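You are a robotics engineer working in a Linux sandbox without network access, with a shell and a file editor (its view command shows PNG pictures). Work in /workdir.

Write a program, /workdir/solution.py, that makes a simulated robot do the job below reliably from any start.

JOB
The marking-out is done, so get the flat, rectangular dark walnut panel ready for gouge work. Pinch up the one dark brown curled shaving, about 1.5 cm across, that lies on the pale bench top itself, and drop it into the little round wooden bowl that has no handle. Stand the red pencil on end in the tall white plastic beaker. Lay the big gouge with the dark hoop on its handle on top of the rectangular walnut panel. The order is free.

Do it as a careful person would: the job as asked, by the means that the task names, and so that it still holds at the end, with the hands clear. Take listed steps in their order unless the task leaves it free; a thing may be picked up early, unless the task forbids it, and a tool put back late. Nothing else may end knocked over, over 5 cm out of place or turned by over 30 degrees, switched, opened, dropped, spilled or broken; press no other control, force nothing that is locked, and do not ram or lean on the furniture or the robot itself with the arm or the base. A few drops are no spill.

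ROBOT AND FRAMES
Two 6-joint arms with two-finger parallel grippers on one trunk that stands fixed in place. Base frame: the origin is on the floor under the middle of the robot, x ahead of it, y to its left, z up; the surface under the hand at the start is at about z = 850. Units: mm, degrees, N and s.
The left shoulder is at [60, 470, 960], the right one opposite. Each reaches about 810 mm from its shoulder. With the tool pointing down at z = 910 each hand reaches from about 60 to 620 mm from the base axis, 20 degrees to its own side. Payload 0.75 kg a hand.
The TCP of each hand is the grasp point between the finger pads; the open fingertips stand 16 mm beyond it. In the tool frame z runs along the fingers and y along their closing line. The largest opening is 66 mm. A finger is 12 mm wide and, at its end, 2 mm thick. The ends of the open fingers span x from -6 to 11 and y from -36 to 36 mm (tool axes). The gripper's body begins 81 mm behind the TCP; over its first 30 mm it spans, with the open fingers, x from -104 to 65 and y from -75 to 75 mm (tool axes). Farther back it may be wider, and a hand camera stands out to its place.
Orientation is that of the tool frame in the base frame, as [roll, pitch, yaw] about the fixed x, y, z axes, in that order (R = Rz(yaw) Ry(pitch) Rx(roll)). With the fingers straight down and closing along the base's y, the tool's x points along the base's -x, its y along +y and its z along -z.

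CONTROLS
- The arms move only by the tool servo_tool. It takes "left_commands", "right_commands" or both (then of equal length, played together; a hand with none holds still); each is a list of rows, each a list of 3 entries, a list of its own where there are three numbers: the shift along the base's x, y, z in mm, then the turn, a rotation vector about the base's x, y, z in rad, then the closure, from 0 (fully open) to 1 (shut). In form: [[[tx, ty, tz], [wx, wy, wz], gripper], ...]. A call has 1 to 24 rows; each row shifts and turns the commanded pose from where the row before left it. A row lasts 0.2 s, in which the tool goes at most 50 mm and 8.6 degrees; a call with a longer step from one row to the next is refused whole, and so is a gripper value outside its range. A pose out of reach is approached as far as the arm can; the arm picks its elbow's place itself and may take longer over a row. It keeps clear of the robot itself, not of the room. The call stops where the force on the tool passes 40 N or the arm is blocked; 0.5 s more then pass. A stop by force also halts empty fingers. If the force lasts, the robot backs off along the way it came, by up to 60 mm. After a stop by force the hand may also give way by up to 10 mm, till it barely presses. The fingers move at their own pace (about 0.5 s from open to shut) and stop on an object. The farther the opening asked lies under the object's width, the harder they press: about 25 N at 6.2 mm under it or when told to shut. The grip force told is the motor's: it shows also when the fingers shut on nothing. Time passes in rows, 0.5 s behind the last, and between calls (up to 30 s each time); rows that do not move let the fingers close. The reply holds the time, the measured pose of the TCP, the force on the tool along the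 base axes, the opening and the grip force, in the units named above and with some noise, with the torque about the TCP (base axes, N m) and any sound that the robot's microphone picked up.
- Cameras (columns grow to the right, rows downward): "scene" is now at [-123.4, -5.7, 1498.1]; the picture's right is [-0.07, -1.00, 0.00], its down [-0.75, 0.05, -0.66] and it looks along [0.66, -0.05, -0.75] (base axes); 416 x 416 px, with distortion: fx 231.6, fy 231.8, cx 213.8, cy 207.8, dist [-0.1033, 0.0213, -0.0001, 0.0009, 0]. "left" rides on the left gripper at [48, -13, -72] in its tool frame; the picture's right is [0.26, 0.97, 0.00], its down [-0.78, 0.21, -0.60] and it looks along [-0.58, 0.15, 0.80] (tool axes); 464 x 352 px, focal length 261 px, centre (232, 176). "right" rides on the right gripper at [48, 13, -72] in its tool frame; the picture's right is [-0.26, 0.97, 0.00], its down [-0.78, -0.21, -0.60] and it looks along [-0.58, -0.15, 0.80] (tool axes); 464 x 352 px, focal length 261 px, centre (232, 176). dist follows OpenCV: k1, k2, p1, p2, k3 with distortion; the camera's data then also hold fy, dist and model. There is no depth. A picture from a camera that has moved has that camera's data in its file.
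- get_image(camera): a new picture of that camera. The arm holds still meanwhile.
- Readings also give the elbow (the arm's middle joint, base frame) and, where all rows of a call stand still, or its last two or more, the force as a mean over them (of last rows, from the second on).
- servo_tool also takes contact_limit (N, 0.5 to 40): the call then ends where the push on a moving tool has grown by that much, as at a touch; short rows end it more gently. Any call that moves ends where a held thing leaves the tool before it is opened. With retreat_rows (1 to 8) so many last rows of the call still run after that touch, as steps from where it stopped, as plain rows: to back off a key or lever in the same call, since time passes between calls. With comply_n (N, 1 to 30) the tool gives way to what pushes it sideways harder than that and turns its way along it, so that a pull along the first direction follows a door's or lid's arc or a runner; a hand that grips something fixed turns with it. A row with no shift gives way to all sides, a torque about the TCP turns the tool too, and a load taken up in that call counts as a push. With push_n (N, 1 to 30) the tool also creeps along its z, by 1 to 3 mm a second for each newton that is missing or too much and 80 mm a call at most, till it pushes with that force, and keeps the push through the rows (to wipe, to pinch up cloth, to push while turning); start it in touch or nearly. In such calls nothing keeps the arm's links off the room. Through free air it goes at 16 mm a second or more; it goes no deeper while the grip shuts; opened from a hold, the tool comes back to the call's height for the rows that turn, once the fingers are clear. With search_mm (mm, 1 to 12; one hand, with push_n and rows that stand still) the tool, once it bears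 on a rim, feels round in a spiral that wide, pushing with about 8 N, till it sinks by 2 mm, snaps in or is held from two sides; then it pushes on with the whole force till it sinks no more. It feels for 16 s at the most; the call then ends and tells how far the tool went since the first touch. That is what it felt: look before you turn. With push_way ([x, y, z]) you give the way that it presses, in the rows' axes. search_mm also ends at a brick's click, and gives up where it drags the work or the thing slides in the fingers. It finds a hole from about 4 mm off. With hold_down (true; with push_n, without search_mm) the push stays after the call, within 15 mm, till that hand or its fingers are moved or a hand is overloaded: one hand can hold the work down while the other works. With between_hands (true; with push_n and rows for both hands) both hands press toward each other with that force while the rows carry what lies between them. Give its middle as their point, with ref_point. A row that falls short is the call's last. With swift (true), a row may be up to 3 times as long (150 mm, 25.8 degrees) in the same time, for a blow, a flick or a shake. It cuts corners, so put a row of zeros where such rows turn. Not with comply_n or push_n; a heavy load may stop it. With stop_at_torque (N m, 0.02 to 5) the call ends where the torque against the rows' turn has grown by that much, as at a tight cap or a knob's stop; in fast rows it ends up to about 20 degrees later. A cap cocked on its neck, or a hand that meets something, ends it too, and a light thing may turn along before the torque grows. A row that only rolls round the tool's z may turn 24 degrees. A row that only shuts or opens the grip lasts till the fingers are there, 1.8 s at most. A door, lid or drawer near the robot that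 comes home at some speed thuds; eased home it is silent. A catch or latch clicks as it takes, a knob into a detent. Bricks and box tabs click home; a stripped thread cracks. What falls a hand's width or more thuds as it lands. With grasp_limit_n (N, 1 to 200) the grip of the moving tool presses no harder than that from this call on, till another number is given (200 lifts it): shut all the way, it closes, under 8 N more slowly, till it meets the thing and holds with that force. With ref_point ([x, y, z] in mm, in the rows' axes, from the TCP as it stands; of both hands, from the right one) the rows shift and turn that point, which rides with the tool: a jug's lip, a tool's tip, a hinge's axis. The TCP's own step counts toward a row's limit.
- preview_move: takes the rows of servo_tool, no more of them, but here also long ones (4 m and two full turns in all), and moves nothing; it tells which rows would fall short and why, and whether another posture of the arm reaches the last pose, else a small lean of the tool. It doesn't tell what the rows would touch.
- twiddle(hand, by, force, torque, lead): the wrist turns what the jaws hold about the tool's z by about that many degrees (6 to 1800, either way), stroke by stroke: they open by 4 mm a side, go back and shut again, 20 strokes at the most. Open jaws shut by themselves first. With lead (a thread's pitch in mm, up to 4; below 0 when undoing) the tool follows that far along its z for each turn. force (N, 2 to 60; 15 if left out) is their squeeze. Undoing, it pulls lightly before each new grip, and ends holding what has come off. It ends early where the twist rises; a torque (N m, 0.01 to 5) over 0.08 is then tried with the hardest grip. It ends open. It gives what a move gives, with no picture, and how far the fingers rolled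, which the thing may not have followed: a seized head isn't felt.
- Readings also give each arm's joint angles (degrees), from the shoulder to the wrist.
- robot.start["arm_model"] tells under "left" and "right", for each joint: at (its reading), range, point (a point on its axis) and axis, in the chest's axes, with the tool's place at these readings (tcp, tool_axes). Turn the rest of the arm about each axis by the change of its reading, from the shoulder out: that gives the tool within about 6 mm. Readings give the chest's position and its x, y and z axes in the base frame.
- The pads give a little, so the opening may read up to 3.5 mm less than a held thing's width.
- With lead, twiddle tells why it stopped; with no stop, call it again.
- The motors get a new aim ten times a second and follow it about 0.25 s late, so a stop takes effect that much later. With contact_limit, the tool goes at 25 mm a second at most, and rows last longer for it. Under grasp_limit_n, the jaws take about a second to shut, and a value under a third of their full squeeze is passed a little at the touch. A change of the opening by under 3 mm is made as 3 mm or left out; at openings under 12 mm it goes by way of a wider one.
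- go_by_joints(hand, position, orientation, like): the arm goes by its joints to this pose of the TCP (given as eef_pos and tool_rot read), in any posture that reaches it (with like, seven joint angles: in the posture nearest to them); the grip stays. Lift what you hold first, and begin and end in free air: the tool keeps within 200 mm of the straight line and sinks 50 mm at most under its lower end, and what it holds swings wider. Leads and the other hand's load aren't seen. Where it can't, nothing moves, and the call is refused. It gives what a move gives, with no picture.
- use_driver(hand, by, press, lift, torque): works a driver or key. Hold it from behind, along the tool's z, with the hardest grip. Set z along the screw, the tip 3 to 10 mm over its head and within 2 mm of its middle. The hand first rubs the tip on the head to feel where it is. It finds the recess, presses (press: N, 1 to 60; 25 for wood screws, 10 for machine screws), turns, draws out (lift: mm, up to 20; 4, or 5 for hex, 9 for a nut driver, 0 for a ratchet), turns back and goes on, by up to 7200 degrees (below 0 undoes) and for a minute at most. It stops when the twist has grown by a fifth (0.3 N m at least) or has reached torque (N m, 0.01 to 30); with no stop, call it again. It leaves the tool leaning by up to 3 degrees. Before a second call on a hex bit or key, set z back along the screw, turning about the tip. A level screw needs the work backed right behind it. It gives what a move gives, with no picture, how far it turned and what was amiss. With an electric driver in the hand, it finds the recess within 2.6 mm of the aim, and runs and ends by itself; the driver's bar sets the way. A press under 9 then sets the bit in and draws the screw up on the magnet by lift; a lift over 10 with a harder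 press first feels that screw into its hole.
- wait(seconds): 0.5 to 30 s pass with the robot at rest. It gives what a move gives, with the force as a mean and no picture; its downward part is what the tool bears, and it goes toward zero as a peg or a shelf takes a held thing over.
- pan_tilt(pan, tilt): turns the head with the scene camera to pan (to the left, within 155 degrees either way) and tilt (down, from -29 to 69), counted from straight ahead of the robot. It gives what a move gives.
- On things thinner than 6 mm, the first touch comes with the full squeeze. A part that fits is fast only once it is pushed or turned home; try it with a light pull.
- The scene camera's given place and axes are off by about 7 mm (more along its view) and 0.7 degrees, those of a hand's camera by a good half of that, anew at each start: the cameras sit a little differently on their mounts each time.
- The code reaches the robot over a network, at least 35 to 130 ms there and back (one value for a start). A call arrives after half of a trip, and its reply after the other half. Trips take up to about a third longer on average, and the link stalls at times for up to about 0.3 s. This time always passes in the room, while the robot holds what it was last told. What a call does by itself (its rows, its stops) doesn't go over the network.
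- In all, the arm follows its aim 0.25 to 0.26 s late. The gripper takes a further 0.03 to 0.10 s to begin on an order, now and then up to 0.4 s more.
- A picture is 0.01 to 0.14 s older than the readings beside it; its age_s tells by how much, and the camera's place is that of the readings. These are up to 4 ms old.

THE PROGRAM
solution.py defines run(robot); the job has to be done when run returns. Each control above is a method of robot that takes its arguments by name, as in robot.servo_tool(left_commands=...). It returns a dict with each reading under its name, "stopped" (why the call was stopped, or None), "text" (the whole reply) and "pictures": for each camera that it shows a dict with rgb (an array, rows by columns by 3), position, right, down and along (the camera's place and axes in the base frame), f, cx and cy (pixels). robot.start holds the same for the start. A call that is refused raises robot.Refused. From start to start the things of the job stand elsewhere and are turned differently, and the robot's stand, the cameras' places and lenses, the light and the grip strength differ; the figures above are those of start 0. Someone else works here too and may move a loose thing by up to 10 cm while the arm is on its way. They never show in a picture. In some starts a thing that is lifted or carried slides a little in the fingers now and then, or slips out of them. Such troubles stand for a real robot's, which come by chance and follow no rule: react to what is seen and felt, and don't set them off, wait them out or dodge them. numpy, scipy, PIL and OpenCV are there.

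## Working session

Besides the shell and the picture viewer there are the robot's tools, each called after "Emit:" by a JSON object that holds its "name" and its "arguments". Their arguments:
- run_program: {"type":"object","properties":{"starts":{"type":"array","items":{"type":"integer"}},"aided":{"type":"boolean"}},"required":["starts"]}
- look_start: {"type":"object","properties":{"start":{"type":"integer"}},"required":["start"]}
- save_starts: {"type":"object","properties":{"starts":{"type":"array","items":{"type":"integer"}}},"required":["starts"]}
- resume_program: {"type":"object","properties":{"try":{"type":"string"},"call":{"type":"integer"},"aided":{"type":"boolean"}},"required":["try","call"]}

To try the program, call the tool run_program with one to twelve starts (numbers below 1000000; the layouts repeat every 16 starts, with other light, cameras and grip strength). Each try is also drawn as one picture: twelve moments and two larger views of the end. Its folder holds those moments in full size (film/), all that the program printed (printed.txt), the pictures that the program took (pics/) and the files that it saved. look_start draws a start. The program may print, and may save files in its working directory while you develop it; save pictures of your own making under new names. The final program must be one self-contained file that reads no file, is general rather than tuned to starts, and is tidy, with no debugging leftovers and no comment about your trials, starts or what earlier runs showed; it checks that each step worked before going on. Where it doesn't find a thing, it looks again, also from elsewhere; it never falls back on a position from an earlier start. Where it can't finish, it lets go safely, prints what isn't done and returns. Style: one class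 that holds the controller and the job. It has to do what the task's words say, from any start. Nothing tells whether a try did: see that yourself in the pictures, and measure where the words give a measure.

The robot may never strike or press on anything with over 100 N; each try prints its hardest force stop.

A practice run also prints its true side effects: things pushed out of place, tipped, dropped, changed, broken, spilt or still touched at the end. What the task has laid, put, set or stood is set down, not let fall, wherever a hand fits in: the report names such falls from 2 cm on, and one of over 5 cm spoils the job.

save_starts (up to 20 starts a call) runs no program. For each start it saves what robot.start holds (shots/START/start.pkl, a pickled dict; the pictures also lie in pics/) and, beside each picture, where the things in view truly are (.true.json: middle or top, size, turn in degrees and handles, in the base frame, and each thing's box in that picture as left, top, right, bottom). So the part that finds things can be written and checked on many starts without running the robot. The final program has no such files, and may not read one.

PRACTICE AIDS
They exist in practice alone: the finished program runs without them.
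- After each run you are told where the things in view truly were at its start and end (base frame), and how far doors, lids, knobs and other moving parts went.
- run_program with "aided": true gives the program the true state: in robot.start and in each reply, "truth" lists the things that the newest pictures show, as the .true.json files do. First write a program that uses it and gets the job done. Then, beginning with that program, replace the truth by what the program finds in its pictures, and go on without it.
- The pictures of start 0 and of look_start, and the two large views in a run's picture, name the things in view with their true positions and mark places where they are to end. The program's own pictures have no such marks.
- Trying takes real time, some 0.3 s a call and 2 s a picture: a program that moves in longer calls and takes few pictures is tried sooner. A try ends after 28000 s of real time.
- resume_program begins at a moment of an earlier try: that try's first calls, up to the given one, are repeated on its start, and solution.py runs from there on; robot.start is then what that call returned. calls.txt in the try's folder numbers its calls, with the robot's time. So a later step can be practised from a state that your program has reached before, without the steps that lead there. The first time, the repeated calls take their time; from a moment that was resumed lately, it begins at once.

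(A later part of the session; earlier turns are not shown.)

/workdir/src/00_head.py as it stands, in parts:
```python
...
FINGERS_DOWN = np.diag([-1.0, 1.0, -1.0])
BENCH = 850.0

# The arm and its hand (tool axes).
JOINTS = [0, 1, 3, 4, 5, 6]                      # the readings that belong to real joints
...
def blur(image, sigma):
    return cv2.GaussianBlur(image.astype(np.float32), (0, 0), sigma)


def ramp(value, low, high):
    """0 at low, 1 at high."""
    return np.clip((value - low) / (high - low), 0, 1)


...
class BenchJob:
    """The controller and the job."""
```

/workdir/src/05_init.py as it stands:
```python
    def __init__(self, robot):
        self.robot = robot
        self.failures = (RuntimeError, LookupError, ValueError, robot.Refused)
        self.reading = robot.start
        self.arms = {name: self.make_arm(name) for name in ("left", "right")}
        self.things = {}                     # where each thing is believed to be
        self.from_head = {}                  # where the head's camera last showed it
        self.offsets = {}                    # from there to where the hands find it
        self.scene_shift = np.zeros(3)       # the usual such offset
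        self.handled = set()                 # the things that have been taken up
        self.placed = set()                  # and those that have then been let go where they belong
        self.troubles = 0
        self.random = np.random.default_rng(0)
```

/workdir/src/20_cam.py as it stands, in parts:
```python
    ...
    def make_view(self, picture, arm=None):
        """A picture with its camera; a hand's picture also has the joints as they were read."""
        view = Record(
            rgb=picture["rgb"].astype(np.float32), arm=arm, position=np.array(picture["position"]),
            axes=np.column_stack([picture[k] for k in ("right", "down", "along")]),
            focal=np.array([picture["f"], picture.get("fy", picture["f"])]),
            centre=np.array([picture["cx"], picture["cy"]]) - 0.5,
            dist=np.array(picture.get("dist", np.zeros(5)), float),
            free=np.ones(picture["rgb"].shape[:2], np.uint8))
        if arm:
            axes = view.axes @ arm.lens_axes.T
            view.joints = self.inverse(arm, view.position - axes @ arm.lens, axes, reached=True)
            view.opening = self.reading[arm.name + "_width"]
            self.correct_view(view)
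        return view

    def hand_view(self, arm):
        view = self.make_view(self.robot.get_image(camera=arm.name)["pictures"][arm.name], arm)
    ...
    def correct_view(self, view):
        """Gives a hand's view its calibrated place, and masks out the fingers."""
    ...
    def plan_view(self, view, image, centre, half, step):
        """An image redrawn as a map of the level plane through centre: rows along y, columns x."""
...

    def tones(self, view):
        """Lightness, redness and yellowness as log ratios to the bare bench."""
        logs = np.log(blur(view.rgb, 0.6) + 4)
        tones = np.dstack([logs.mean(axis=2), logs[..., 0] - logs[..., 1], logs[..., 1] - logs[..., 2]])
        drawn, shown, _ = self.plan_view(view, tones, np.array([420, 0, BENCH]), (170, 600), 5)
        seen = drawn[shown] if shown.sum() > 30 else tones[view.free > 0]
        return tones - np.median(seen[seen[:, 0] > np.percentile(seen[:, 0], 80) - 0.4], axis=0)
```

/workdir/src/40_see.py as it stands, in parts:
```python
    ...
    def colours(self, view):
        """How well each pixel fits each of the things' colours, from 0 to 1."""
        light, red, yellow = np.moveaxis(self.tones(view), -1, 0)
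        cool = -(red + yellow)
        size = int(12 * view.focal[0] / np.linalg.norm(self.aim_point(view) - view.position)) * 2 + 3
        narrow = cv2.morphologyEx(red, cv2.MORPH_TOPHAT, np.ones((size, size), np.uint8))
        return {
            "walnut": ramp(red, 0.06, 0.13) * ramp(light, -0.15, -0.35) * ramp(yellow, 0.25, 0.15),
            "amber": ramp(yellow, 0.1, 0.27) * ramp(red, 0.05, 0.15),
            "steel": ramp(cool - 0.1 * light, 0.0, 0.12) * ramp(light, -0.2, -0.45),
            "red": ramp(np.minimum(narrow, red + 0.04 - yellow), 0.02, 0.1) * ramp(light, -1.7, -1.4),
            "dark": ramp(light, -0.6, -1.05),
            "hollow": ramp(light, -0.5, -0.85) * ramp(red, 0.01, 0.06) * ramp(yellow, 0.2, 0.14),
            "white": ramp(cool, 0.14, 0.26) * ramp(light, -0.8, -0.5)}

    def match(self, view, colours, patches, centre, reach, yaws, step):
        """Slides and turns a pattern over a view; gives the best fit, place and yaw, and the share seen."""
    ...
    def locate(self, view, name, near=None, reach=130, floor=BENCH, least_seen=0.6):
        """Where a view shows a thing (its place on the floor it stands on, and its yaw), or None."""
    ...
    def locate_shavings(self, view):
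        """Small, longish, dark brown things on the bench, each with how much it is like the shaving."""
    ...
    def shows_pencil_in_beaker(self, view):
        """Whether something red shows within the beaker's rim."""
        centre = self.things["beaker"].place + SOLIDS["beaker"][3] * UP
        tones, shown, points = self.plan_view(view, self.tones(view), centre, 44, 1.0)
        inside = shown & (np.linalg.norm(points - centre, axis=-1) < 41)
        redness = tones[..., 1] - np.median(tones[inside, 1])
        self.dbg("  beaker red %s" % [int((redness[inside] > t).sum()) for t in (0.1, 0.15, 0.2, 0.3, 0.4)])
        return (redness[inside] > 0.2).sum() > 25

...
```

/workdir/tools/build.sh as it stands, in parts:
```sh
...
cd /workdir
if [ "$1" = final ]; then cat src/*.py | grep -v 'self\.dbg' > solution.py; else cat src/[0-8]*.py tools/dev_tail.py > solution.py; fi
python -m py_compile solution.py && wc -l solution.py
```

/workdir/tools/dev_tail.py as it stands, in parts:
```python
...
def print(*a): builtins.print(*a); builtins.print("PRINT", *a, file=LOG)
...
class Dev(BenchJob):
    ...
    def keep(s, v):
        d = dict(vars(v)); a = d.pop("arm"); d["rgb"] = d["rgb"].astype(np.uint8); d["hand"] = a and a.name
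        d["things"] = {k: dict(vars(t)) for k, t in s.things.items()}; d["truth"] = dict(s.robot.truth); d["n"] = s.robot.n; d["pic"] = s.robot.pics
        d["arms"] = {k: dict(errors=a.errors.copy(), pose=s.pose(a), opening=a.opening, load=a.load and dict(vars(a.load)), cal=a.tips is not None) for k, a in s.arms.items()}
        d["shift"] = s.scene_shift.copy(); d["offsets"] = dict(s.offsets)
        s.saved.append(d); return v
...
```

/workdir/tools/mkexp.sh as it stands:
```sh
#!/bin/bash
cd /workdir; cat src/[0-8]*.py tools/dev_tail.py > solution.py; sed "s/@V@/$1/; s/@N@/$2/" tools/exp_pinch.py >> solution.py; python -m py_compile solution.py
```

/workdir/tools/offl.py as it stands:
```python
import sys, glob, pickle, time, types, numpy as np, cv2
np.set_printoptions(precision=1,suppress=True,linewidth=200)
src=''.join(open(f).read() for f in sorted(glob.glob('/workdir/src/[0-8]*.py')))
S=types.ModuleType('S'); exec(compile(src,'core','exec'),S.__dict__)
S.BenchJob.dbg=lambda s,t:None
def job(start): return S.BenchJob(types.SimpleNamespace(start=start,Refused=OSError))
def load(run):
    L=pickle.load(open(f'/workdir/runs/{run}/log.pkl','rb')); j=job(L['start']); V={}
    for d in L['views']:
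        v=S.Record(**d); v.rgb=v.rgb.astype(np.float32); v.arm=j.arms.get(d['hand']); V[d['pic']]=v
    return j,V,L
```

View /workdir/viz/m.png

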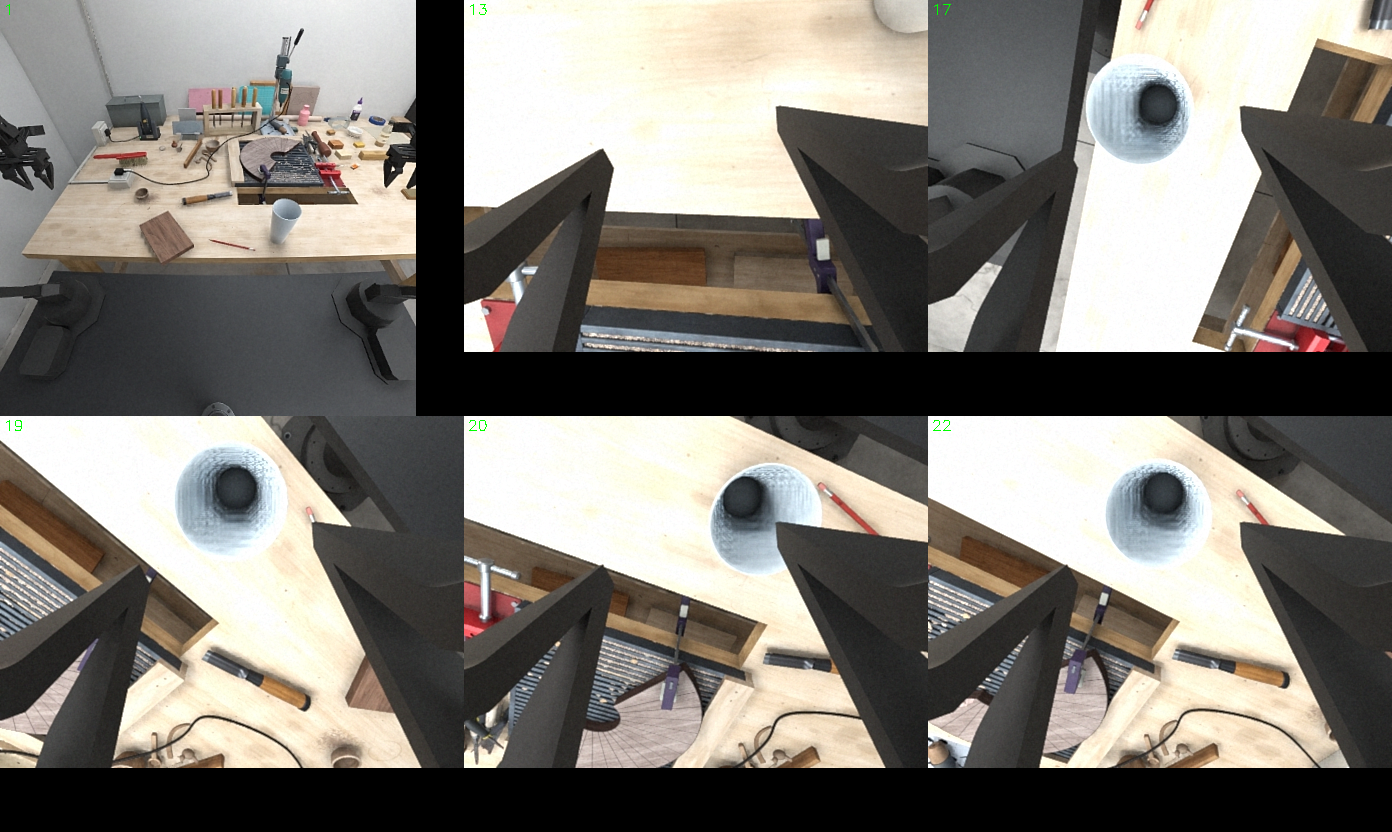

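```bash
cd /workdir; cat > tools/t_expo.py <<'EOF'
import sys; sys.path.insert(0,'tools')
from offl import *
import os
rows=[]
for d in sorted(glob.glob('runs/01[4-8]_*')+glob.glob('runs/02[3-9]_*')):
    if not os.path.exists(d+'/log.pkl'): continue
    j,V,L=load(d[5:])
    for cam in ('left','right',None):
        st=[]
        for v in V.values():
            if v.hand!=cam: continue
            drawn,shown,_=j.plan_view(v,v.rgb,np.array([420,0,850.]),(170,600),5)
            s=drawn[shown]
            if len(s)<30: continue
            l=np.log(s+4).mean(axis=1); b=s[l>np.percentile(l,80)-0.4]
            st.append(np.r_[np.median(b,axis=0),(b[:,0]>248).mean()*100,(b[:,2]>248).mean()*100])
        if st: rows.append((d[5:],cam,np.median(st,axis=0),np.min(st,axis=0),np.max(st,axis=0)))
pickle.dump(rows,open('viz/expo.pkl','wb'))
for cam in ('left','right',None):
    r=sorted([x for x in rows if x[1]==cam],key=lambda x:x[2][0])
    print(cam,len(r))
    for x in r[:3]+r[len(r)//2:len(r)//2+1]+r[-6:]: print('  ',x[0],x[2].round(),'min',x[3][:3].round(),'max',x[4].round())
    h=np.array([[np.log((x[2][0]+4)/(x[2][1]+4)),np.log((x[2][1]+4)/(x[2][2]+4))] for x in r if x[2][3]<10])
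    print('  hue',np.round(np.percentile(h,[0,10,50,90,100],axis=0).T*100))
EOF
python tools/t_expo.py; python - <<'EOF'
import pickle,glob,numpy as np
r=[]
for f in glob.glob('/workdir/shots/*/start.pkl'):
    d=pickle.load(open(f,'rb'))
    r.append([f.split('/')[-2]]+[(d['pictures'][c]['rgb'][...,0]>248).mean() for c in ('left','right','scene')])
for k in (1,2,3): print([(x[0],round(x[k],2)) for x in sorted(r,key=lambda x:-x[k])[:8]])
EOF
```

```text
left 41
   015_start8 [165. 152. 141.   0.   0.] min [144. 132. 121.] max [199. 183. 169.   0.   0.]
   023_start200 [177. 163. 147.   0.   0.] min [156. 142. 127.] max [212. 195. 175.   0.   0.]
   017_start20 [179. 166. 151.   0.   0.] min [150. 139. 126.] max [210. 196. 178.   0.   0.]
   018_start101 [193. 179. 162.   0.   0.] min [172. 161. 145.] max [219. 207. 190.   0.   0.]
   018_start97 [208. 189. 171.   0.   0.] min [184. 166. 149.] max [229. 208. 189.  14.   0.]
   018_start96 [208. 191. 163.   0.   0.] min [196. 179. 153.] max [245. 226. 195.  46.   0.]
   023_start209 [218. 206. 190.   2.   0.] min [198. 188. 172.] max [235. 223. 205.  13.   0.]
   014_start0 [218. 196. 171.   1.   0.] min [187. 168. 145.] max [255. 252. 221.  91.   2.]
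   016_start12 [232. 212. 189.  18.   0.] min [197. 178. 156.] max [254. 236. 211.  69.   2.]
   023_start207 [243. 225. 202.  42.   0.] min [224. 206. 185.] max [253. 237. 216.  57.  16.]
  hue [[ 0.  5.  8. 11. 21.]
 [ 5.  7. 10. 13. 18.]]
right 41
   016_start9 [191. 176. 159.   0.   0.] min [155. 143. 129.] max [226. 208. 187.  19.   1.]
   017_start15 [193. 174. 156.   0.   0.] min [172. 156. 142.] max [224. 207. 188.   0.   0.]
   023_start202 [196. 179. 160.   0.   0.] min [160. 146. 129.] max [212. 195. 175.   0.   0.]
   017_start23 [214. 202. 187.   0.   0.] min [185. 172. 157.] max [246. 233. 217.  42.   1.]
   016_start11 [224. 210. 193.   1.   0.] min [186. 173. 158.] max [250. 237. 219.  59.   1.]
   015_start5 [225. 212. 195.   0.   0.] min [180. 164. 147.] max [243. 226. 207.  26.   0.]
   014_start1 [226. 206. 180.   2.   0.] min [191. 175. 155.] max [254. 246. 220.  77.   0.]
   016_start12 [232. 212. 189.   0.   0.] min [211. 189. 166.] max [253. 234. 212.  79.   0.]
   023_start204 [235. 224. 205.  10.   0.] min [204. 193. 172.] max [254. 254. 239.  80.  28.]
   023_start208 [254. 253. 233.  83.  26.] min [225. 209. 186.] max [254. 254. 254.  96.  88.]
  hue [[ 1.  5.  7.  9. 12.]
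 [ 4.  7. 10. 11. 13.]]
None 41
   015_start2 [181. 175. 161.   0.   0.] min [178. 171. 157.] max [186. 179. 165.   0.   0.]
   023_start206 [185. 170. 149.   0.   0.] min [180. 166. 144.] max [187. 173. 152.   0.   0.]
   015_start8 [185. 180. 166.   0.   0.] min [181. 176. 162.] max [191. 187. 172.   0.   0.]
   018_start101 [207. 190. 175.   0.   0.] min [200. 183. 168.] max [224. 207. 189.   0.   0.]
   014_start1 [221. 200. 174.  15.   0.] min [212. 192. 166.] max [225. 204. 178.  17.   0.]
   023_start211 [222. 211. 199.  19.   1.] min [205. 195. 184.] max [228. 217. 204.  21.   2.]
   018_start106 [223. 208. 184.  20.   0.] min [211. 197. 173.] max [231. 215. 190.  24.   0.]
   018_start96 [226. 210. 183.  20.   0.] min [220. 204. 177.] max [235. 220. 191.  22.   0.]
   018_start107 [236. 206. 182.  34.   0.] min [231. 203. 179.] max [252. 226. 199.  56.   0.]
   017_start20 [237. 212. 190.  39.   0.] min [223. 199. 178.] max [246. 220. 197.  46.   0.]
  hue [[ 1.  3.  7.  9. 11.]
 [ 5.  6.  9. 13. 13.]]
[('69', np.float64(0.33)), ('45', np.float64(0.09)), ('12', np.float64(0.09)), ('71', np.float64(0.07)), ('30', np.float64(0.06)), ('58', np.float64(0.05)), ('23', np.float64(0.05)), ('13', np.float64(0.04))]
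[('29', np.float64(0.41)), ('12', np.float64(0.4)), ('73', np.float64(0.4)), ('55', np.float64(0.39)), ('44', np.float64(0.37)), ('25', np.float64(0.36)), ('67', np.float64(0.36)), ('65', np.float64(0.36))]
[('22', np.float64(0.15)), ('42', np.float64(0.13)), ('20', np.float64(0.06)), ('6', np.float64(0.05)), ('56', np.float64(0.05)), ('38', np.float64(0.05)), ('51', np.float64(0.05)), ('43', np.float64(0.04))]
```

```bash
cd /workdir; cp -r src /tmp/src_before_clip; python - <<'EOF'
def sub(f,a,b):
    t=open(f).read(); assert t.count(a)==1,(f,a,t.count(a)); open(f,'w').write(t.replace(a,b))
t=open('src/20_cam.py').read()
i=t.index('    def tones(self, view):')
t=t[:i]+'''    def bench_samples(self, view, tones):
        """The tones of the light pixels where the bench should be."""
        drawn, shown, _ = self.plan_view(view, tones, np.array([420, 0, BENCH]), (170, 600), 5)
        seen = drawn[shown] if shown.sum() > 30 else tones[view.free > 0]
        return seen[seen[:, 0] > np.percentile(seen[:, 0], 80) - 0.4]

    def tones(self, view):
        """Lightness, redness and yellowness as log ratios to the bare bench, whose hue fills in
        for over-exposed channels."""
        rgb = blur(view.rgb, 0.6)
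        logs, clipped = np.log(rgb + 4), ramp(rgb, 240, 252)
        bench = self.bench_samples(view, np.dstack([logs.mean(axis=2), -np.diff(logs), clipped[..., 0]]))
        sound = bench[(bench[:, 3] < 0.1) & (bench[:, 1] + bench[:, 2] > 0), 1:3]
        hue = np.median(np.vstack([sound, np.tile(BENCH_HUE, (40, 1))]), axis=0)
        for channel in (1, 0):
            lost = logs[..., channel + 1] + hue[channel] - logs[..., channel]
            logs[..., channel] += clipped[..., channel] * np.maximum(lost, 0)
        tones = np.dstack([logs.mean(axis=2), -np.diff(logs) - hue]).astype(np.float32)
        tones[..., 0] -= np.median(self.bench_samples(view, tones)[:, 0])
        return tones
'''
open('src/20_cam.py','w').write(t)
sub('src/00_head.py','BENCH = 850.0\n','BENCH = 850.0\nBENCH_HUE = (0.075, 0.1)                         # pale wood: log of red over green, and of green over blue\n')
sub('src/40_see.py','''        return (redness[inside] > 0.2).sum() > 25''','''        return (inside & (redness > 0.2) & (tones[..., 0] < -0.25)).sum() > 25''')
EOF
cat > tools/t_gain.py <<'EOF'
# t_gain.py srcdir gains runs...
import sys,glob,pickle,types,re,os,numpy as np,cv2
np.set_printoptions(precision=2,suppress=True,linewidth=200)
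src=''.join(open(f).read() for f in sorted(glob.glob(sys.argv[1]+'/[0-8]*.py')))
S=types.ModuleType('S'); exec(compile(src,'core','exec'),S.__dict__); S.BenchJob.dbg=lambda s,t:None
gains=eval(sys.argv[2]); out=[]
for d in [d for p in sys.argv[3:] for d in sorted(glob.glob('runs/'+p))]:
    L=pickle.load(open(d+'/log.pkl','rb')); j=S.BenchJob(types.SimpleNamespace(start=L['start'],Refused=OSError)); V={v['pic']:v for v in L['views']}
    seen=set()
    for l in open(d+'/log.txt'):
        m=re.match(r'\[\d+ p(\d+) t\d+\]   (hand|head) (\w+) \(.*place=\(\[(.*?)\]\), yaw=\((.*?)\)',l)
        if not m or ('NOT' in l and '208' not in d): continue
        p,name=int(m.group(1)),m.group(3); place=np.array(eval('['+m.group(4)+']'),float)
        if m.group(2)=='head' and p!=1: continue
        if 'NOT' in l:
            if p>33: continue
            place=np.array([311,-223,850.])
        if m.group(2)=='head' and '208' not in d and 0: continue
        for g in gains:
            v=S.Record(**V[p]); v.arm=j.arms.get(v.hand); v.rgb=v.rgb.astype(np.float32)
            if g!=1:
                dr,sh,_=j.plan_view(v,v.rgb,np.array([420,0,850.]),(170,600),5); lev=np.percentile(dr[sh][:,1],65) if sh.sum()>30 else 190
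                ref=np.median([np.percentile(lev,50)])
                v.rgb=np.clip(v.rgb*g/lev,0,255).round()
            j.things={k:S.Record(**t) for k,t in v.things.items()}
            if name=='shaving':
                f=[t for t in j.locate_shavings(v) if np.linalg.norm((t.place-place)[:2])<15]; f=f[0] if f else None; fit=f.fit if f else 0
            else:
                f=j.locate(v,name,place,130,place[2],least_seen=0.25); fit=j.dbg_found.fit/max(j.dbg_found.seen,0.01)
            out.append((d[5:],p,m.group(2),name,g,fit,np.linalg.norm((f.place-place)[:2]) if f else np.nan))
pickle.dump(out,open('viz/gain_%s.pkl'%os.path.basename(sys.argv[1]),'wb'))
for cam in ('hand','head'):
  for name in ('shaving','bowl','beaker','pencil','gouge','panel'):
    for g in gains:
        r=[o for o in out if o[2:5]==(cam,name,g)]
        if not r: continue
        fit=np.array([o[5] for o in r]); e=np.array([o[6] for o in r]); bad=[(o[0][-3:],o[1],round(o[6],1)) for o in r if not o[6]<4]
        print(cam,name,g,len(r),'fit',np.percentile(fit,[0,10,50]),'err',np.nanpercentile(e,[50,90]) if np.isfinite(e).any() else '','bad',len(bad),[(a,b,float(c)) for a,b,c in bad[:5]])
EOF
(python tools/t_gain.py /tmp/src_before_clip '[1,270]' '023_start20[0-8]' > viz/g_old.txt 2>&1 &) ; time python tools/t_gain.py src '[1,270]' '023_start20[0-8]'; sleep 5; cat viz/g_old.txt
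```

```text
hand shaving 1 27 fit [1. 1. 1.] err [0.04 0.05] bad 0 []
hand shaving 270 27 fit [0.   0.39 1.  ] err [0.07 0.13] bad 2 [('200', 8, nan), ('202', 9, nan)]
hand bowl 1 36 fit [0.46 0.65 0.78] err [0. 0.] bad 0 []
hand bowl 270 36 fit [0.   0.36 0.67] err [0. 1.] bad 3 [('204', 7, nan), ('206', 6, nan), ('206', 15, nan)]
hand beaker 1 33 fit [0.09 0.3  0.57] err [0. 2.] bad 3 [('208', 17, 4.1), ('208', 27, nan), ('208', 29, nan)]
hand beaker 270 33 fit [-0.    0.    0.16] err [2.83 4.5 ] bad 20 [('201', 29, nan), ('202', 25, nan), ('203', 19, nan), ('203', 28, nan), ('203', 34, nan)]
hand pencil 1 32 fit [0.51 0.88 0.91] err [0. 0.] bad 0 []
hand pencil 270 32 fit [0.44 0.83 0.91] err [0.   1.41] bad 1 [('201', 25, 4.1)]
hand gouge 1 29 fit [0.68 0.74 0.8 ] err [0. 0.] bad 0 []
hand gouge 270 29 fit [0.49 0.62 0.8 ] err [0. 1.] bad 2 [('203', 36, 112.6), ('206', 30, 112.4)]
hand panel 1 20 fit [0.37 0.41 0.47] err [0.  0.1] bad 0 []
hand panel 270 20 fit [-0.08 -0.01  0.32] err [1.   1.33] bad 7 [('200', 35, nan), ('201', 30, nan), ('202', 26, nan), ('206', 27, nan), ('206', 32, nan)]
head bowl 1 9 fit [0.47 0.48 0.57] err [0. 0.] bad 0 []
head bowl 270 9 fit [0.46 0.47 0.56] err [0. 1.] bad 0 []
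head beaker 1 9 fit [0.33 0.43 0.55] err [0.   0.28] bad 0 []
head beaker 270 9 fit [0.   0.07 0.24] err [1.41 3.89] bad 5 [('200', 1, nan), ('201', 1, nan), ('204', 1, 5.0), ('205', 1, nan), ('207', 1, nan)]
head pencil 1 9 fit [0.64 0.68 0.74] err [0. 0.] bad 0 []
head pencil 270 9 fit [0.62 0.71 0.75] err [1.   1.08] bad 0 []
head gouge 1 9 fit [0.29 0.38 0.44] err [0.   1.08] bad 0 []
head gouge 270 9 fit [0.25 0.35 0.41] err [1.   1.08] bad 0 []
head panel 1 9 fit [0.8  0.8  0.85] err [0. 0.] bad 0 []
head panel 270 9 fit [0.76 0.76 0.82] err [1.  1.2] bad 0 []
hand shaving 1 27 fit [1. 1. 1.] err [0.04 0.05] bad 0 []
hand shaving 270 27 fit [0.56 0.82 1.  ] err [0.07 0.21] bad 0 []
hand bowl 1 36 fit [0.46 0.65 0.78] err [0. 0.] bad 0 []
hand bowl 270 36 fit [0.   0.15 0.45] err [0. 1.] bad 9 [('200', 13, nan), ('200', 15, nan), ('202', 6, nan), ('203', 14, nan), ('203', 44, nan)]
hand beaker 1 33 fit [-0.    0.    0.57] err [0. 0.] bad 10 [('208', 17, nan), ('208', 19, nan), ('208', 20, nan), ('208', 22, nan), ('208', 24, nan)]
hand beaker 270 33 fit [-0.  0.  0.] err  bad 33 [('200', 20, nan), ('200', 29, nan), ('201', 19, nan), ('201', 29, nan), ('202', 19, nan)]
hand pencil 1 32 fit [0.51 0.88 0.91] err [0. 0.] bad 0 []
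hand pencil 270 32 fit [0.29 0.7  0.84] err [1.   2.98] bad 3 [('201', 25, 4.1), ('202', 22, 25.0), ('206', 23, 28.2)]
hand gouge 1 29 fit [0.68 0.76 0.81] err [0. 0.] bad 0 []
hand gouge 270 29 fit [0.73 0.76 0.83] err [0. 1.] bad 0 []
hand panel 1 20 fit [0.4  0.41 0.47] err [0. 0.] bad 0 []
hand panel 270 20 fit [0.37 0.41 0.44] err [1.41 4.47] bad 3 [('205', 26, 4.5), ('205', 31, 8.0), ('207', 33, 4.5)]
head bowl 1 9 fit [0.47 0.48 0.56] err [0. 0.] bad 0 []
head bowl 270 9 fit [0.06 0.11 0.22] err [0.  0.7] bad 5 [('203', 1, nan), ('204', 1, nan), ('206', 1, nan), ('207', 1, nan), ('208', 1, nan)]
head beaker 1 9 fit [0.36 0.45 0.56] err [0. 0.] bad 0 []
head beaker 270 9 fit [-0.51 -0.5  -0.38] err  bad 9 [('200', 1, nan), ('201', 1, nan), ('202', 1, nan), ('203', 1, nan), ('204', 1, nan)]
head pencil 1 9 fit [0.64 0.68 0.74] err [0. 0.] bad 0 []
head pencil 270 9 fit [0.71 0.71 0.75] err [1.   2.23] bad 0 []
head gouge 1 9 fit [0.31 0.38 0.45] err [0. 0.] bad 0 []
head gouge 270 9 fit [0.12 0.33 0.43] err [1.41 1.66] bad 1 [('203', 1, nan)]
head panel 1 9 fit [0.8  0.81 0.85] err [0. 0.] bad 0 []
head panel 270 9 fit [0.76 0.78 0.81] err [6.   7.28] bad 8 [('200', 1, 5.0), ('201', 1, 6.0), ('202', 1, 7.1), ('203', 1, 7.3), ('204', 1, 5.1)]
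real	1m38.453s
user	1m36.713s
sys	0m0.520s
```

```bash
cd /workdir; cat > tools/t_gview.py <<'EOF'
import sys; sys.path.insert(0,'tools')
from offl import *
rows=[]
for a in sys.argv[1:]:
    run,p,g,col=a.split(':'); j,V,L=load(run); v=V[int(p)]; g=float(g)
    if g!=1:
        dr,sh,_=j.plan_view(v,v.rgb,np.array([420,0,850.]),(170,600),5); v.rgb=np.clip(v.rgb*g/np.percentile(dr[sh][:,1],65),0,255).round()
    t=j.tones(v); c=j.colours(v)[col]
    g3=lambda x:np.dstack([np.clip(x,0,1)*255]*3)
    row=np.hstack([v.rgb[...,::-1],g3(t[...,0]/1.5+0.8),g3(t[...,1]*2+0.5),g3(t[...,2]*2+0.5),g3(c)]).astype(np.uint8)
    rows.append(cv2.resize(row,(1700,int(row.shape[0]*1700/row.shape[1]))))
cv2.imwrite('viz/m.png',np.vstack(rows))
EOF
python tools/t_gview.py 023_start208:19:1:white 023_start208:27:1:white 023_start203:19:270:white 023_start200:35:270:walnut 023_start204:7:270:hollow 023_start200:1:270:white
```

```text
(no output)
```

View /workdir/viz/m.png

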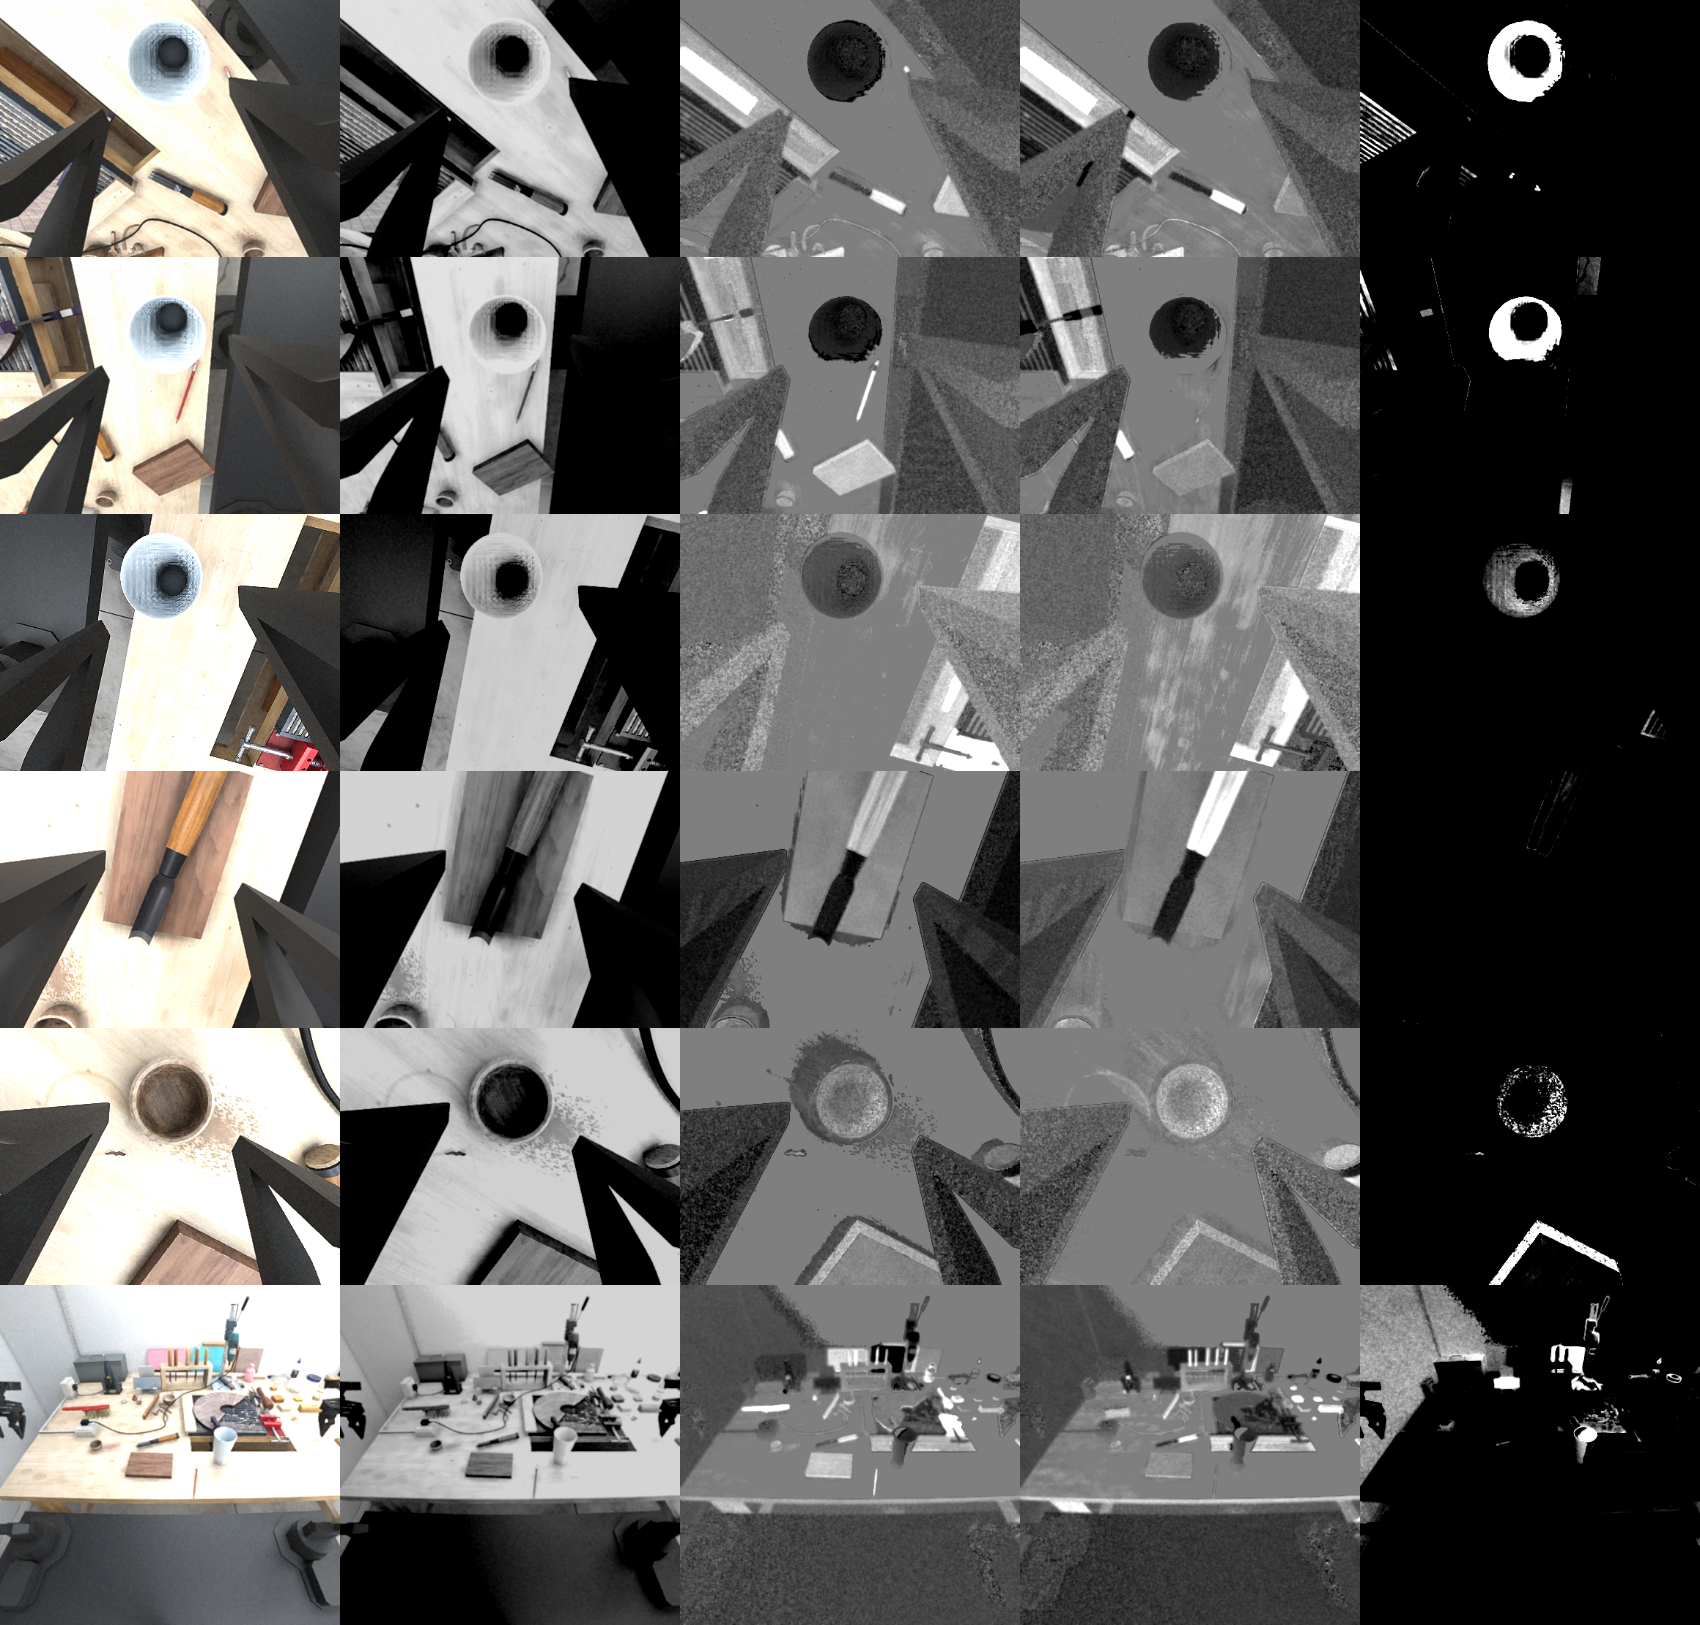

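```bash
cd /workdir; cat > tools/t_hue.py <<'EOF'
import sys; sys.path.insert(0,'tools')
from offl import *
for run in sys.argv[1:]:
    j,V,L=load(run)
    for cam in ('left','right',None):
        o=[]
        for p,v in V.items():
            if v.hand!=cam or p>40: continue
            rgb=S.blur(v.rgb,0.6); logs=np.log(rgb+4)
            b=j.bench_samples(v,np.dstack([logs.mean(axis=2),-np.diff(logs),rgb[...,0]]))
            ok=b[:,3]<242
            h=np.median(b[ok,1:3],axis=0)*100 if ok.any() else [0,0]
            o.append('%d%%:%.0f,%.0f'%(ok.mean()*100,*h))
        print(run,cam,' '.join(o))
EOF
python tools/t_hue.py 023_start208 023_start207 023_start204 023_start200 014_start0 018_start107
```

```text
023_start208 left 100%:0,6 100%:0,6 100%:0,6 96%:-0,5 100%:0,5 100%:0,6 100%:0,6 100%:1,6 100%:1,6 100%:1,6 99%:-1,4
023_start208 right 8%:7,11 6%:6,11 5%:4,10 3%:1,1 9%:-8,-5 16%:8,11 15%:-2,0 24%:8,12 15%:2,8 13%:-3,-0 13%:-3,-1 26%:8,12 17%:9,12 11%:-6,-2 13%:-4,-1 25%:8,12 12%:-8,-4 12%:-5,-1 11%:-7,-2 20%:8,12 13%:-0,2 15%:7,11 16%:9,12
023_start208 None 84%:7,10 84%:7,10 83%:7,10 83%:7,10 84%:7,10 83%:7,10
023_start207 left 72%:9,11 88%:9,11 61%:9,11 47%:8,11 42%:9,11 61%:9,11 92%:8,11 35%:9,11 45%:9,12 52%:9,12 31%:8,11 43%:9,11 38%:8,10 34%:7,8 61%:8,11 69%:9,12 29%:10,12
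023_start207 right 80%:7,10 100%:7,10 94%:6,10 81%:7,10 100%:7,10 81%:7,10 100%:7,10 100%:7,10 98%:7,10 100%:8,11 99%:7,10 100%:8,11
023_start207 None 86%:8,11 84%:8,11 90%:8,11 85%:8,11 87%:8,11 87%:8,11 87%:8,11 87%:8,11 82%:8,11 78%:8,11 86%:8,11
023_start204 left 100%:6,9 100%:6,9 100%:6,9 100%:5,8 100%:5,8 98%:5,8 100%:6,8 100%:6,9 94%:5,8 100%:6,9 100%:6,9 83%:5,8 98%:5,8 100%:6,10 100%:6,9 100%:6,9
023_start204 right 12%:5,10 83%:4,9 11%:5,10 50%:4,9 50%:4,9 95%:4,8 100%:5,9 70%:5,9 86%:4,8 100%:6,10 74%:4,9
023_start204 None 84%:8,12 84%:8,12 85%:8,12 84%:8,12 85%:8,12 85%:8,12 83%:8,12 83%:8,12 84%:8,12
023_start200 left 100%:9,11 100%:9,11 100%:8,11 100%:8,10 100%:8,10 100%:8,10 100%:9,11 100%:9,11 100%:9,10 100%:9,12 100%:9,11 100%:9,11 100%:8,10 100%:8,11 100%:8,10 100%:8,10 100%:9,11 100%:9,11
023_start200 right 100%:3,7 100%:4,7 99%:3,7 93%:3,7 68%:4,8 100%:4,7 100%:5,9 100%:5,8 100%:5,8 100%:5,9 100%:4,8
023_start200 None 92%:6,9 92%:6,9 90%:6,9 93%:6,9 94%:6,9 90%:6,9 89%:6,9 92%:6,9
014_start0 left 99%:11,13 100%:11,13 100%:11,13 100%:10,12 99%:10,13 75%:11,13 86%:11,13 65%:11,14 100%:11,14 99%:11,14 91%:11,13 88%:11,13 85%:11,13 36%:11,14 31%:11,13 90%:10,13 91%:11,14 99%:11,14 95%:11,14 99%:11,14 100%:11,13 74%:11,14 99%:11,14 100%:11,13
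014_start0 right 100%:5,10 99%:5,10 100%:4,10 100%:5,10 100%:6,12 100%:6,11 100%:5,10 100%:5,10 100%:4,10 100%:5,10 100%:4,10 100%:5,11 100%:6,12 100%:6,12
014_start0 None 98%:9,12 98%:9,12
018_start107 left 100%:5,8 100%:6,9 100%:6,8 100%:5,8 100%:5,8 100%:5,8 100%:5,8 100%:5,7 100%:5,8 100%:5,8 100%:5,8 100%:6,9 100%:5,8 100%:6,8 100%:6,8 98%:5,8 99%:5,8 97%:5,8 99%:5,8 100%:6,9 99%:6,9 100%:6,8
018_start107 right 10%:10,13 89%:9,12 99%:9,12 100%:9,12 99%:8,11 100%:11,14 100%:10,13 89%:10,12
018_start107 None 60%:14,13 61%:14,13 60%:14,13 61%:14,13 40%:13,13 60%:14,13 59%:14,13 59%:14,13 57%:14,13 52%:14,13
```

```bash
cd /workdir; python - <<'EOF'
import glob
def sub(f,a,b,n=1):
    t=open(f).read(); assert t.count(a)==n,(f,a,t.count(a)); open(f,'w').write(t.replace(a,b))
t=open('src/20_cam.py').read()
i=t.index('    def tones(self, view):')
t=t[:i]+'''    def tones(self, view, camera):
        """Lightness, redness and yellowness as log ratios to the bare bench. The bench's hue, as this
        camera has shown it so far, fills in for over-exposed channels."""
        rgb = blur(view.rgb, 0.6)
        logs, clipped = np.log(rgb + 4), ramp(rgb, 240, 252)
        bench = self.bench_samples(view, np.dstack([logs.mean(axis=2), -np.diff(logs), clipped[..., 0]]))[::5]
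        warmth = bench[:, 1] + bench[:, 2]
        self.hues[camera] += list(bench[(bench[:, 3] < 0.1) & (warmth > 0.02) & (warmth < 0.33), 1:3])
        hue = np.median(self.hues[camera], axis=0).astype(np.float32)
        for channel in (1, 0):
            lost = logs[..., channel + 1] + hue[channel] - logs[..., channel]
            logs[..., channel] += clipped[..., channel] * np.maximum(lost, 0)
        tones = np.dstack([logs.mean(axis=2), -np.diff(logs) - hue])
        tones[..., 0] -= np.median(self.bench_samples(view, tones)[:, 0])
        return tones
'''
open('src/20_cam.py','w').write(t)
for f in glob.glob('src/*.py'):
    t=open(f).read(); open(f,'w').write(t.replace('self.tones(view)','view.tones'))
sub('src/20_cam.py','''            self.correct_view(view)
        return view
''','''            self.correct_view(view)
        view.tones = self.tones(view, arm.name if arm else "scene")
        return view
''')
sub('src/05_init.py','''        self.things = {}  ''','''        self.hues = {camera: [BENCH_HUE] * 10 for camera in ("scene", "left", "right")}
        self.things = {}  ''')
sub('tools/dev_tail.py','a = d.pop("arm");','a = d.pop("arm"); d.pop("tones");')
sub('tools/offl.py',"V[d['pic']]=v","V[d['pic']]=v; v.tones=j.tones(v,d['hand'] or 'scene')")
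t=open('tools/t_gain.py').read()
a=t.index("    seen=set()"); 
t=t[:a]+'''    want={}
    for l in open(d+'/log.txt'):
        m=re.match(r'\\[\\d+ p(\\d+) t\\d+\\]   (hand|head) (\\w+) \\(.*place=\\(\\[(.*?)\\]\\), yaw=\\((.*?)\\)',l)
        if not m or ('NOT' in l and '208' not in d): continue
        p,name=int(m.group(1)),m.group(3); place=np.array(eval('['+m.group(4)+']'),float)
        if m.group(2)=='head' and p!=1: continue
        if 'NOT' in l:
            if p>33: continue
            place=np.array([311,-223,850.])
        want.setdefault(p,[]).append((m.group(2),name,place))
    for g in gains:
        j=S.BenchJob(types.SimpleNamespace(start=L['start'],Refused=OSError))
        for p in V:
            if p>max(want): break
            v=S.Record(**V[p]); v.arm=j.arms.get(v.hand); v.rgb=v.rgb.astype(np.float32)
            if g!=1:
                dr,sh,_=j.plan_view(v,v.rgb,np.array([420,0,850.]),(170,600),5); lev=np.percentile(dr[sh][:,1],65) if sh.sum()>30 else 190
                v.rgb=np.clip(v.rgb*np.float32(g/lev),0,255).round()
            v.tones=j.tones(v,v.hand or 'scene')
            j.things={k:S.Record(**t) for k,t in v.things.items()}
            for cam,name,place in want.get(p,[]):
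                if name=='shaving':
                    f=[t for t in j.locate_shavings(v) if np.linalg.norm((t.place-place)[:2])<15]; f=f[0] if f else None; fit=f.fit if f else 0
                else:
                    f=j.locate(v,name,place,130,place[2],least_seen=0.25); fit=j.dbg_found.fit/max(j.dbg_found.seen,0.01)
                out.append((d[5:],p,cam,name,g,fit,np.linalg.norm((f.place-place)[:2]) if f else np.nan))
'''+t[t.index('pickle.dump(out'):]
open('tools/t_gain.py','w').write(t)
EOF
grep -n 'tones' src/*.py | grep -v '^src/20' | cut -c1-140; (python tools/t_gain.py src '[130,245]' '023_start20[0-8]' > viz/g_old.txt 2>&1 &) ; time python tools/t_gain.py src '[1,270]' '023_start20[0-8]'; sleep 5; cat viz/g_old.txt
```

```text
src/30_cal.py:37:        drawn, shown, points = self.plan_view(view, view.tones, centre, 230, 1.0)
src/40_see.py:5:        light, red, yellow = np.moveaxis(view.tones, -1, 0)
src/40_see.py:59:        tones, shown, points = self.plan_view(view, view.tones, self.aim_point(view) + 2 * UP, 210, step)
src/40_see.py:60:        light = tones[..., 0]
src/40_see.py:63:        bare = shown & (abs(depth) < 0.27) & (ground > -0.95) & (abs(tones[..., 1] + tones[..., 2]) < 0.2)
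src/40_see.py:79:            redness = np.median(tones[window][core, 1]) - np.median(tones[window][away > 3, 1])
src/40_see.py:91:        tones, shown, points = self.plan_view(view, view.tones, centre, 32, step)
src/40_see.py:93:        hue = blur(tones[..., 1] - tones[..., 2], 1.5)
src/40_see.py:96:        streak *= np.minimum(np.exp(tones[..., 0] - np.percentile(tones[inside, 0], 75)), 1)
src/40_see.py:104:        tones, shown, points = self.plan_view(view, view.tones, centre, 44, 1.0)
src/40_see.py:106:        redness = tones[..., 1] - np.median(tones[inside, 1])
src/40_see.py:108:        return (inside & (redness > 0.2) & (tones[..., 0] < -0.25)).sum() > 25
src/50_plan.py:228:        light, shown = self.sample(view, view.tones[..., 0], line - self.scene_shift)
hand shaving 1 27 fit [1. 1. 1.] err [0.04 0.05] bad 0 []
hand shaving 270 27 fit [0.57 1.   1.  ] err [0.06 0.15] bad 0 []
hand bowl 1 36 fit [0.49 0.66 0.77] err [0. 0.] bad 0 []
hand bowl 270 36 fit [0.36 0.51 0.76] err [0. 1.] bad 1 [('204', 6, 124.0)]
hand beaker 1 33 fit [0.08 0.3  0.57] err [0. 2.] bad 3 [('208', 17, 4.1), ('208', 27, nan), ('208', 29, nan)]
hand beaker 270 33 fit [0.   0.   0.18] err [2.24 3.47] bad 20 [('201', 29, nan), ('202', 19, nan), ('202', 25, nan), ('203', 28, nan), ('203', 34, nan)]
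hand pencil 1 32 fit [0.51 0.88 0.91] err [0. 0.] bad 0 []
hand pencil 270 32 fit [0.43 0.87 0.91] err [0.   1.41] bad 1 [('201', 25, 4.1)]
hand gouge 1 29 fit [0.68 0.73 0.8 ] err [0. 0.] bad 0 []
hand gouge 270 29 fit [0.67 0.71 0.79] err [0. 1.] bad 0 []
hand panel 1 20 fit [0.38 0.4  0.46] err [0.   1.04] bad 0 []
hand panel 270 20 fit [0.16 0.27 0.4 ] err [1.   2.07] bad 2 [('200', 35, nan), ('206', 32, nan)]
head bowl 1 9 fit [0.47 0.48 0.57] err [0. 0.] bad 0 []
head bowl 270 9 fit [0.39 0.45 0.56] err [0. 1.] bad 0 []
head beaker 1 9 fit [0.32 0.43 0.55] err [0.   0.28] bad 0 []
head beaker 270 9 fit [-0.    0.08  0.23] err [1.41 3.89] bad 5 [('200', 1, nan), ('201', 1, nan), ('204', 1, 5.0), ('205', 1, nan), ('207', 1, nan)]
head pencil 1 9 fit [0.64 0.68 0.74] err [0. 0.] bad 0 []
head pencil 270 9 fit [0.62 0.71 0.75] err [1.   1.08] bad 0 []
head gouge 1 9 fit [0.29 0.38 0.44] err [0.   1.41] bad 0 []
head gouge 270 9 fit [0.25 0.36 0.41] err [1.   1.08] bad 0 []
head panel 1 9 fit [0.8  0.8  0.85] err [0. 0.] bad 0 []
head panel 270 9 fit [0.75 0.78 0.83] err [1. 2.] bad 0 []
hand shaving 130 27 fit [1. 1. 1.] err [0.04 0.07] bad 0 []
hand shaving 245 27 fit [0.91 1.   1.  ] err [0.06 0.14] bad 0 []
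hand bowl 130 36 fit [0.55 0.7  0.79] err [0. 0.] bad 0 []
hand bowl 245 36 fit [0.45 0.62 0.76] err [0. 0.] bad 0 []
hand beaker 130 33 fit [-0.    0.04  0.58] err [0.   1.41] bad 10 [('208', 17, nan), ('208', 19, nan), ('208', 20, nan), ('208', 22, nan), ('208', 24, nan)]
hand beaker 245 33 fit [0.   0.26 0.43] err [1.41 3.  ] bad 2 [('207', 29, nan), ('208', 27, nan)]
hand pencil 130 32 fit [0.56 0.88 0.91] err [0. 0.] bad 0 []
hand pencil 245 32 fit [0.48 0.86 0.91] err [0. 1.] bad 1 [('201', 25, 4.1)]
hand gouge 130 29 fit [0.67 0.74 0.8 ] err [0.  0.2] bad 0 []
hand gouge 245 29 fit [0.67 0.72 0.8 ] err [0.  0.2] bad 0 []
hand panel 130 20 fit [0.36 0.39 0.45] err [0.   1.04] bad 0 []
hand panel 245 20 fit [0.32 0.36 0.42] err [0.   1.47] bad 0 []
head bowl 130 9 fit [0.47 0.47 0.58] err [0.  0.2] bad 0 []
head bowl 245 9 fit [0.48 0.49 0.56] err [0. 1.] bad 0 []
head beaker 130 9 fit [0.36 0.45 0.56] err [0. 0.] bad 0 []
head beaker 245 9 fit [0.14 0.2  0.41] err [1.5  3.39] bad 2 [('200', 1, nan), ('201', 1, 6.1)]
head pencil 130 9 fit [0.63 0.67 0.74] err [0. 0.] bad 0 []
head pencil 245 9 fit [0.65 0.71 0.78] err [1.   1.08] bad 0 []
head gouge 130 9 fit [0.28 0.37 0.45] err [0.   1.08] bad 0 []
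head gouge 245 9 fit [0.27 0.34 0.41] err [1.   1.08] bad 0 []
head panel 130 9 fit [0.79 0.8  0.84] err [0.  0.4] bad 0 []
head panel 245 9 fit [0.74 0.77 0.83] err [0.  1.4] bad 0 []
real	1m41.136s
user	1m40.066s
sys	0m0.502s
```

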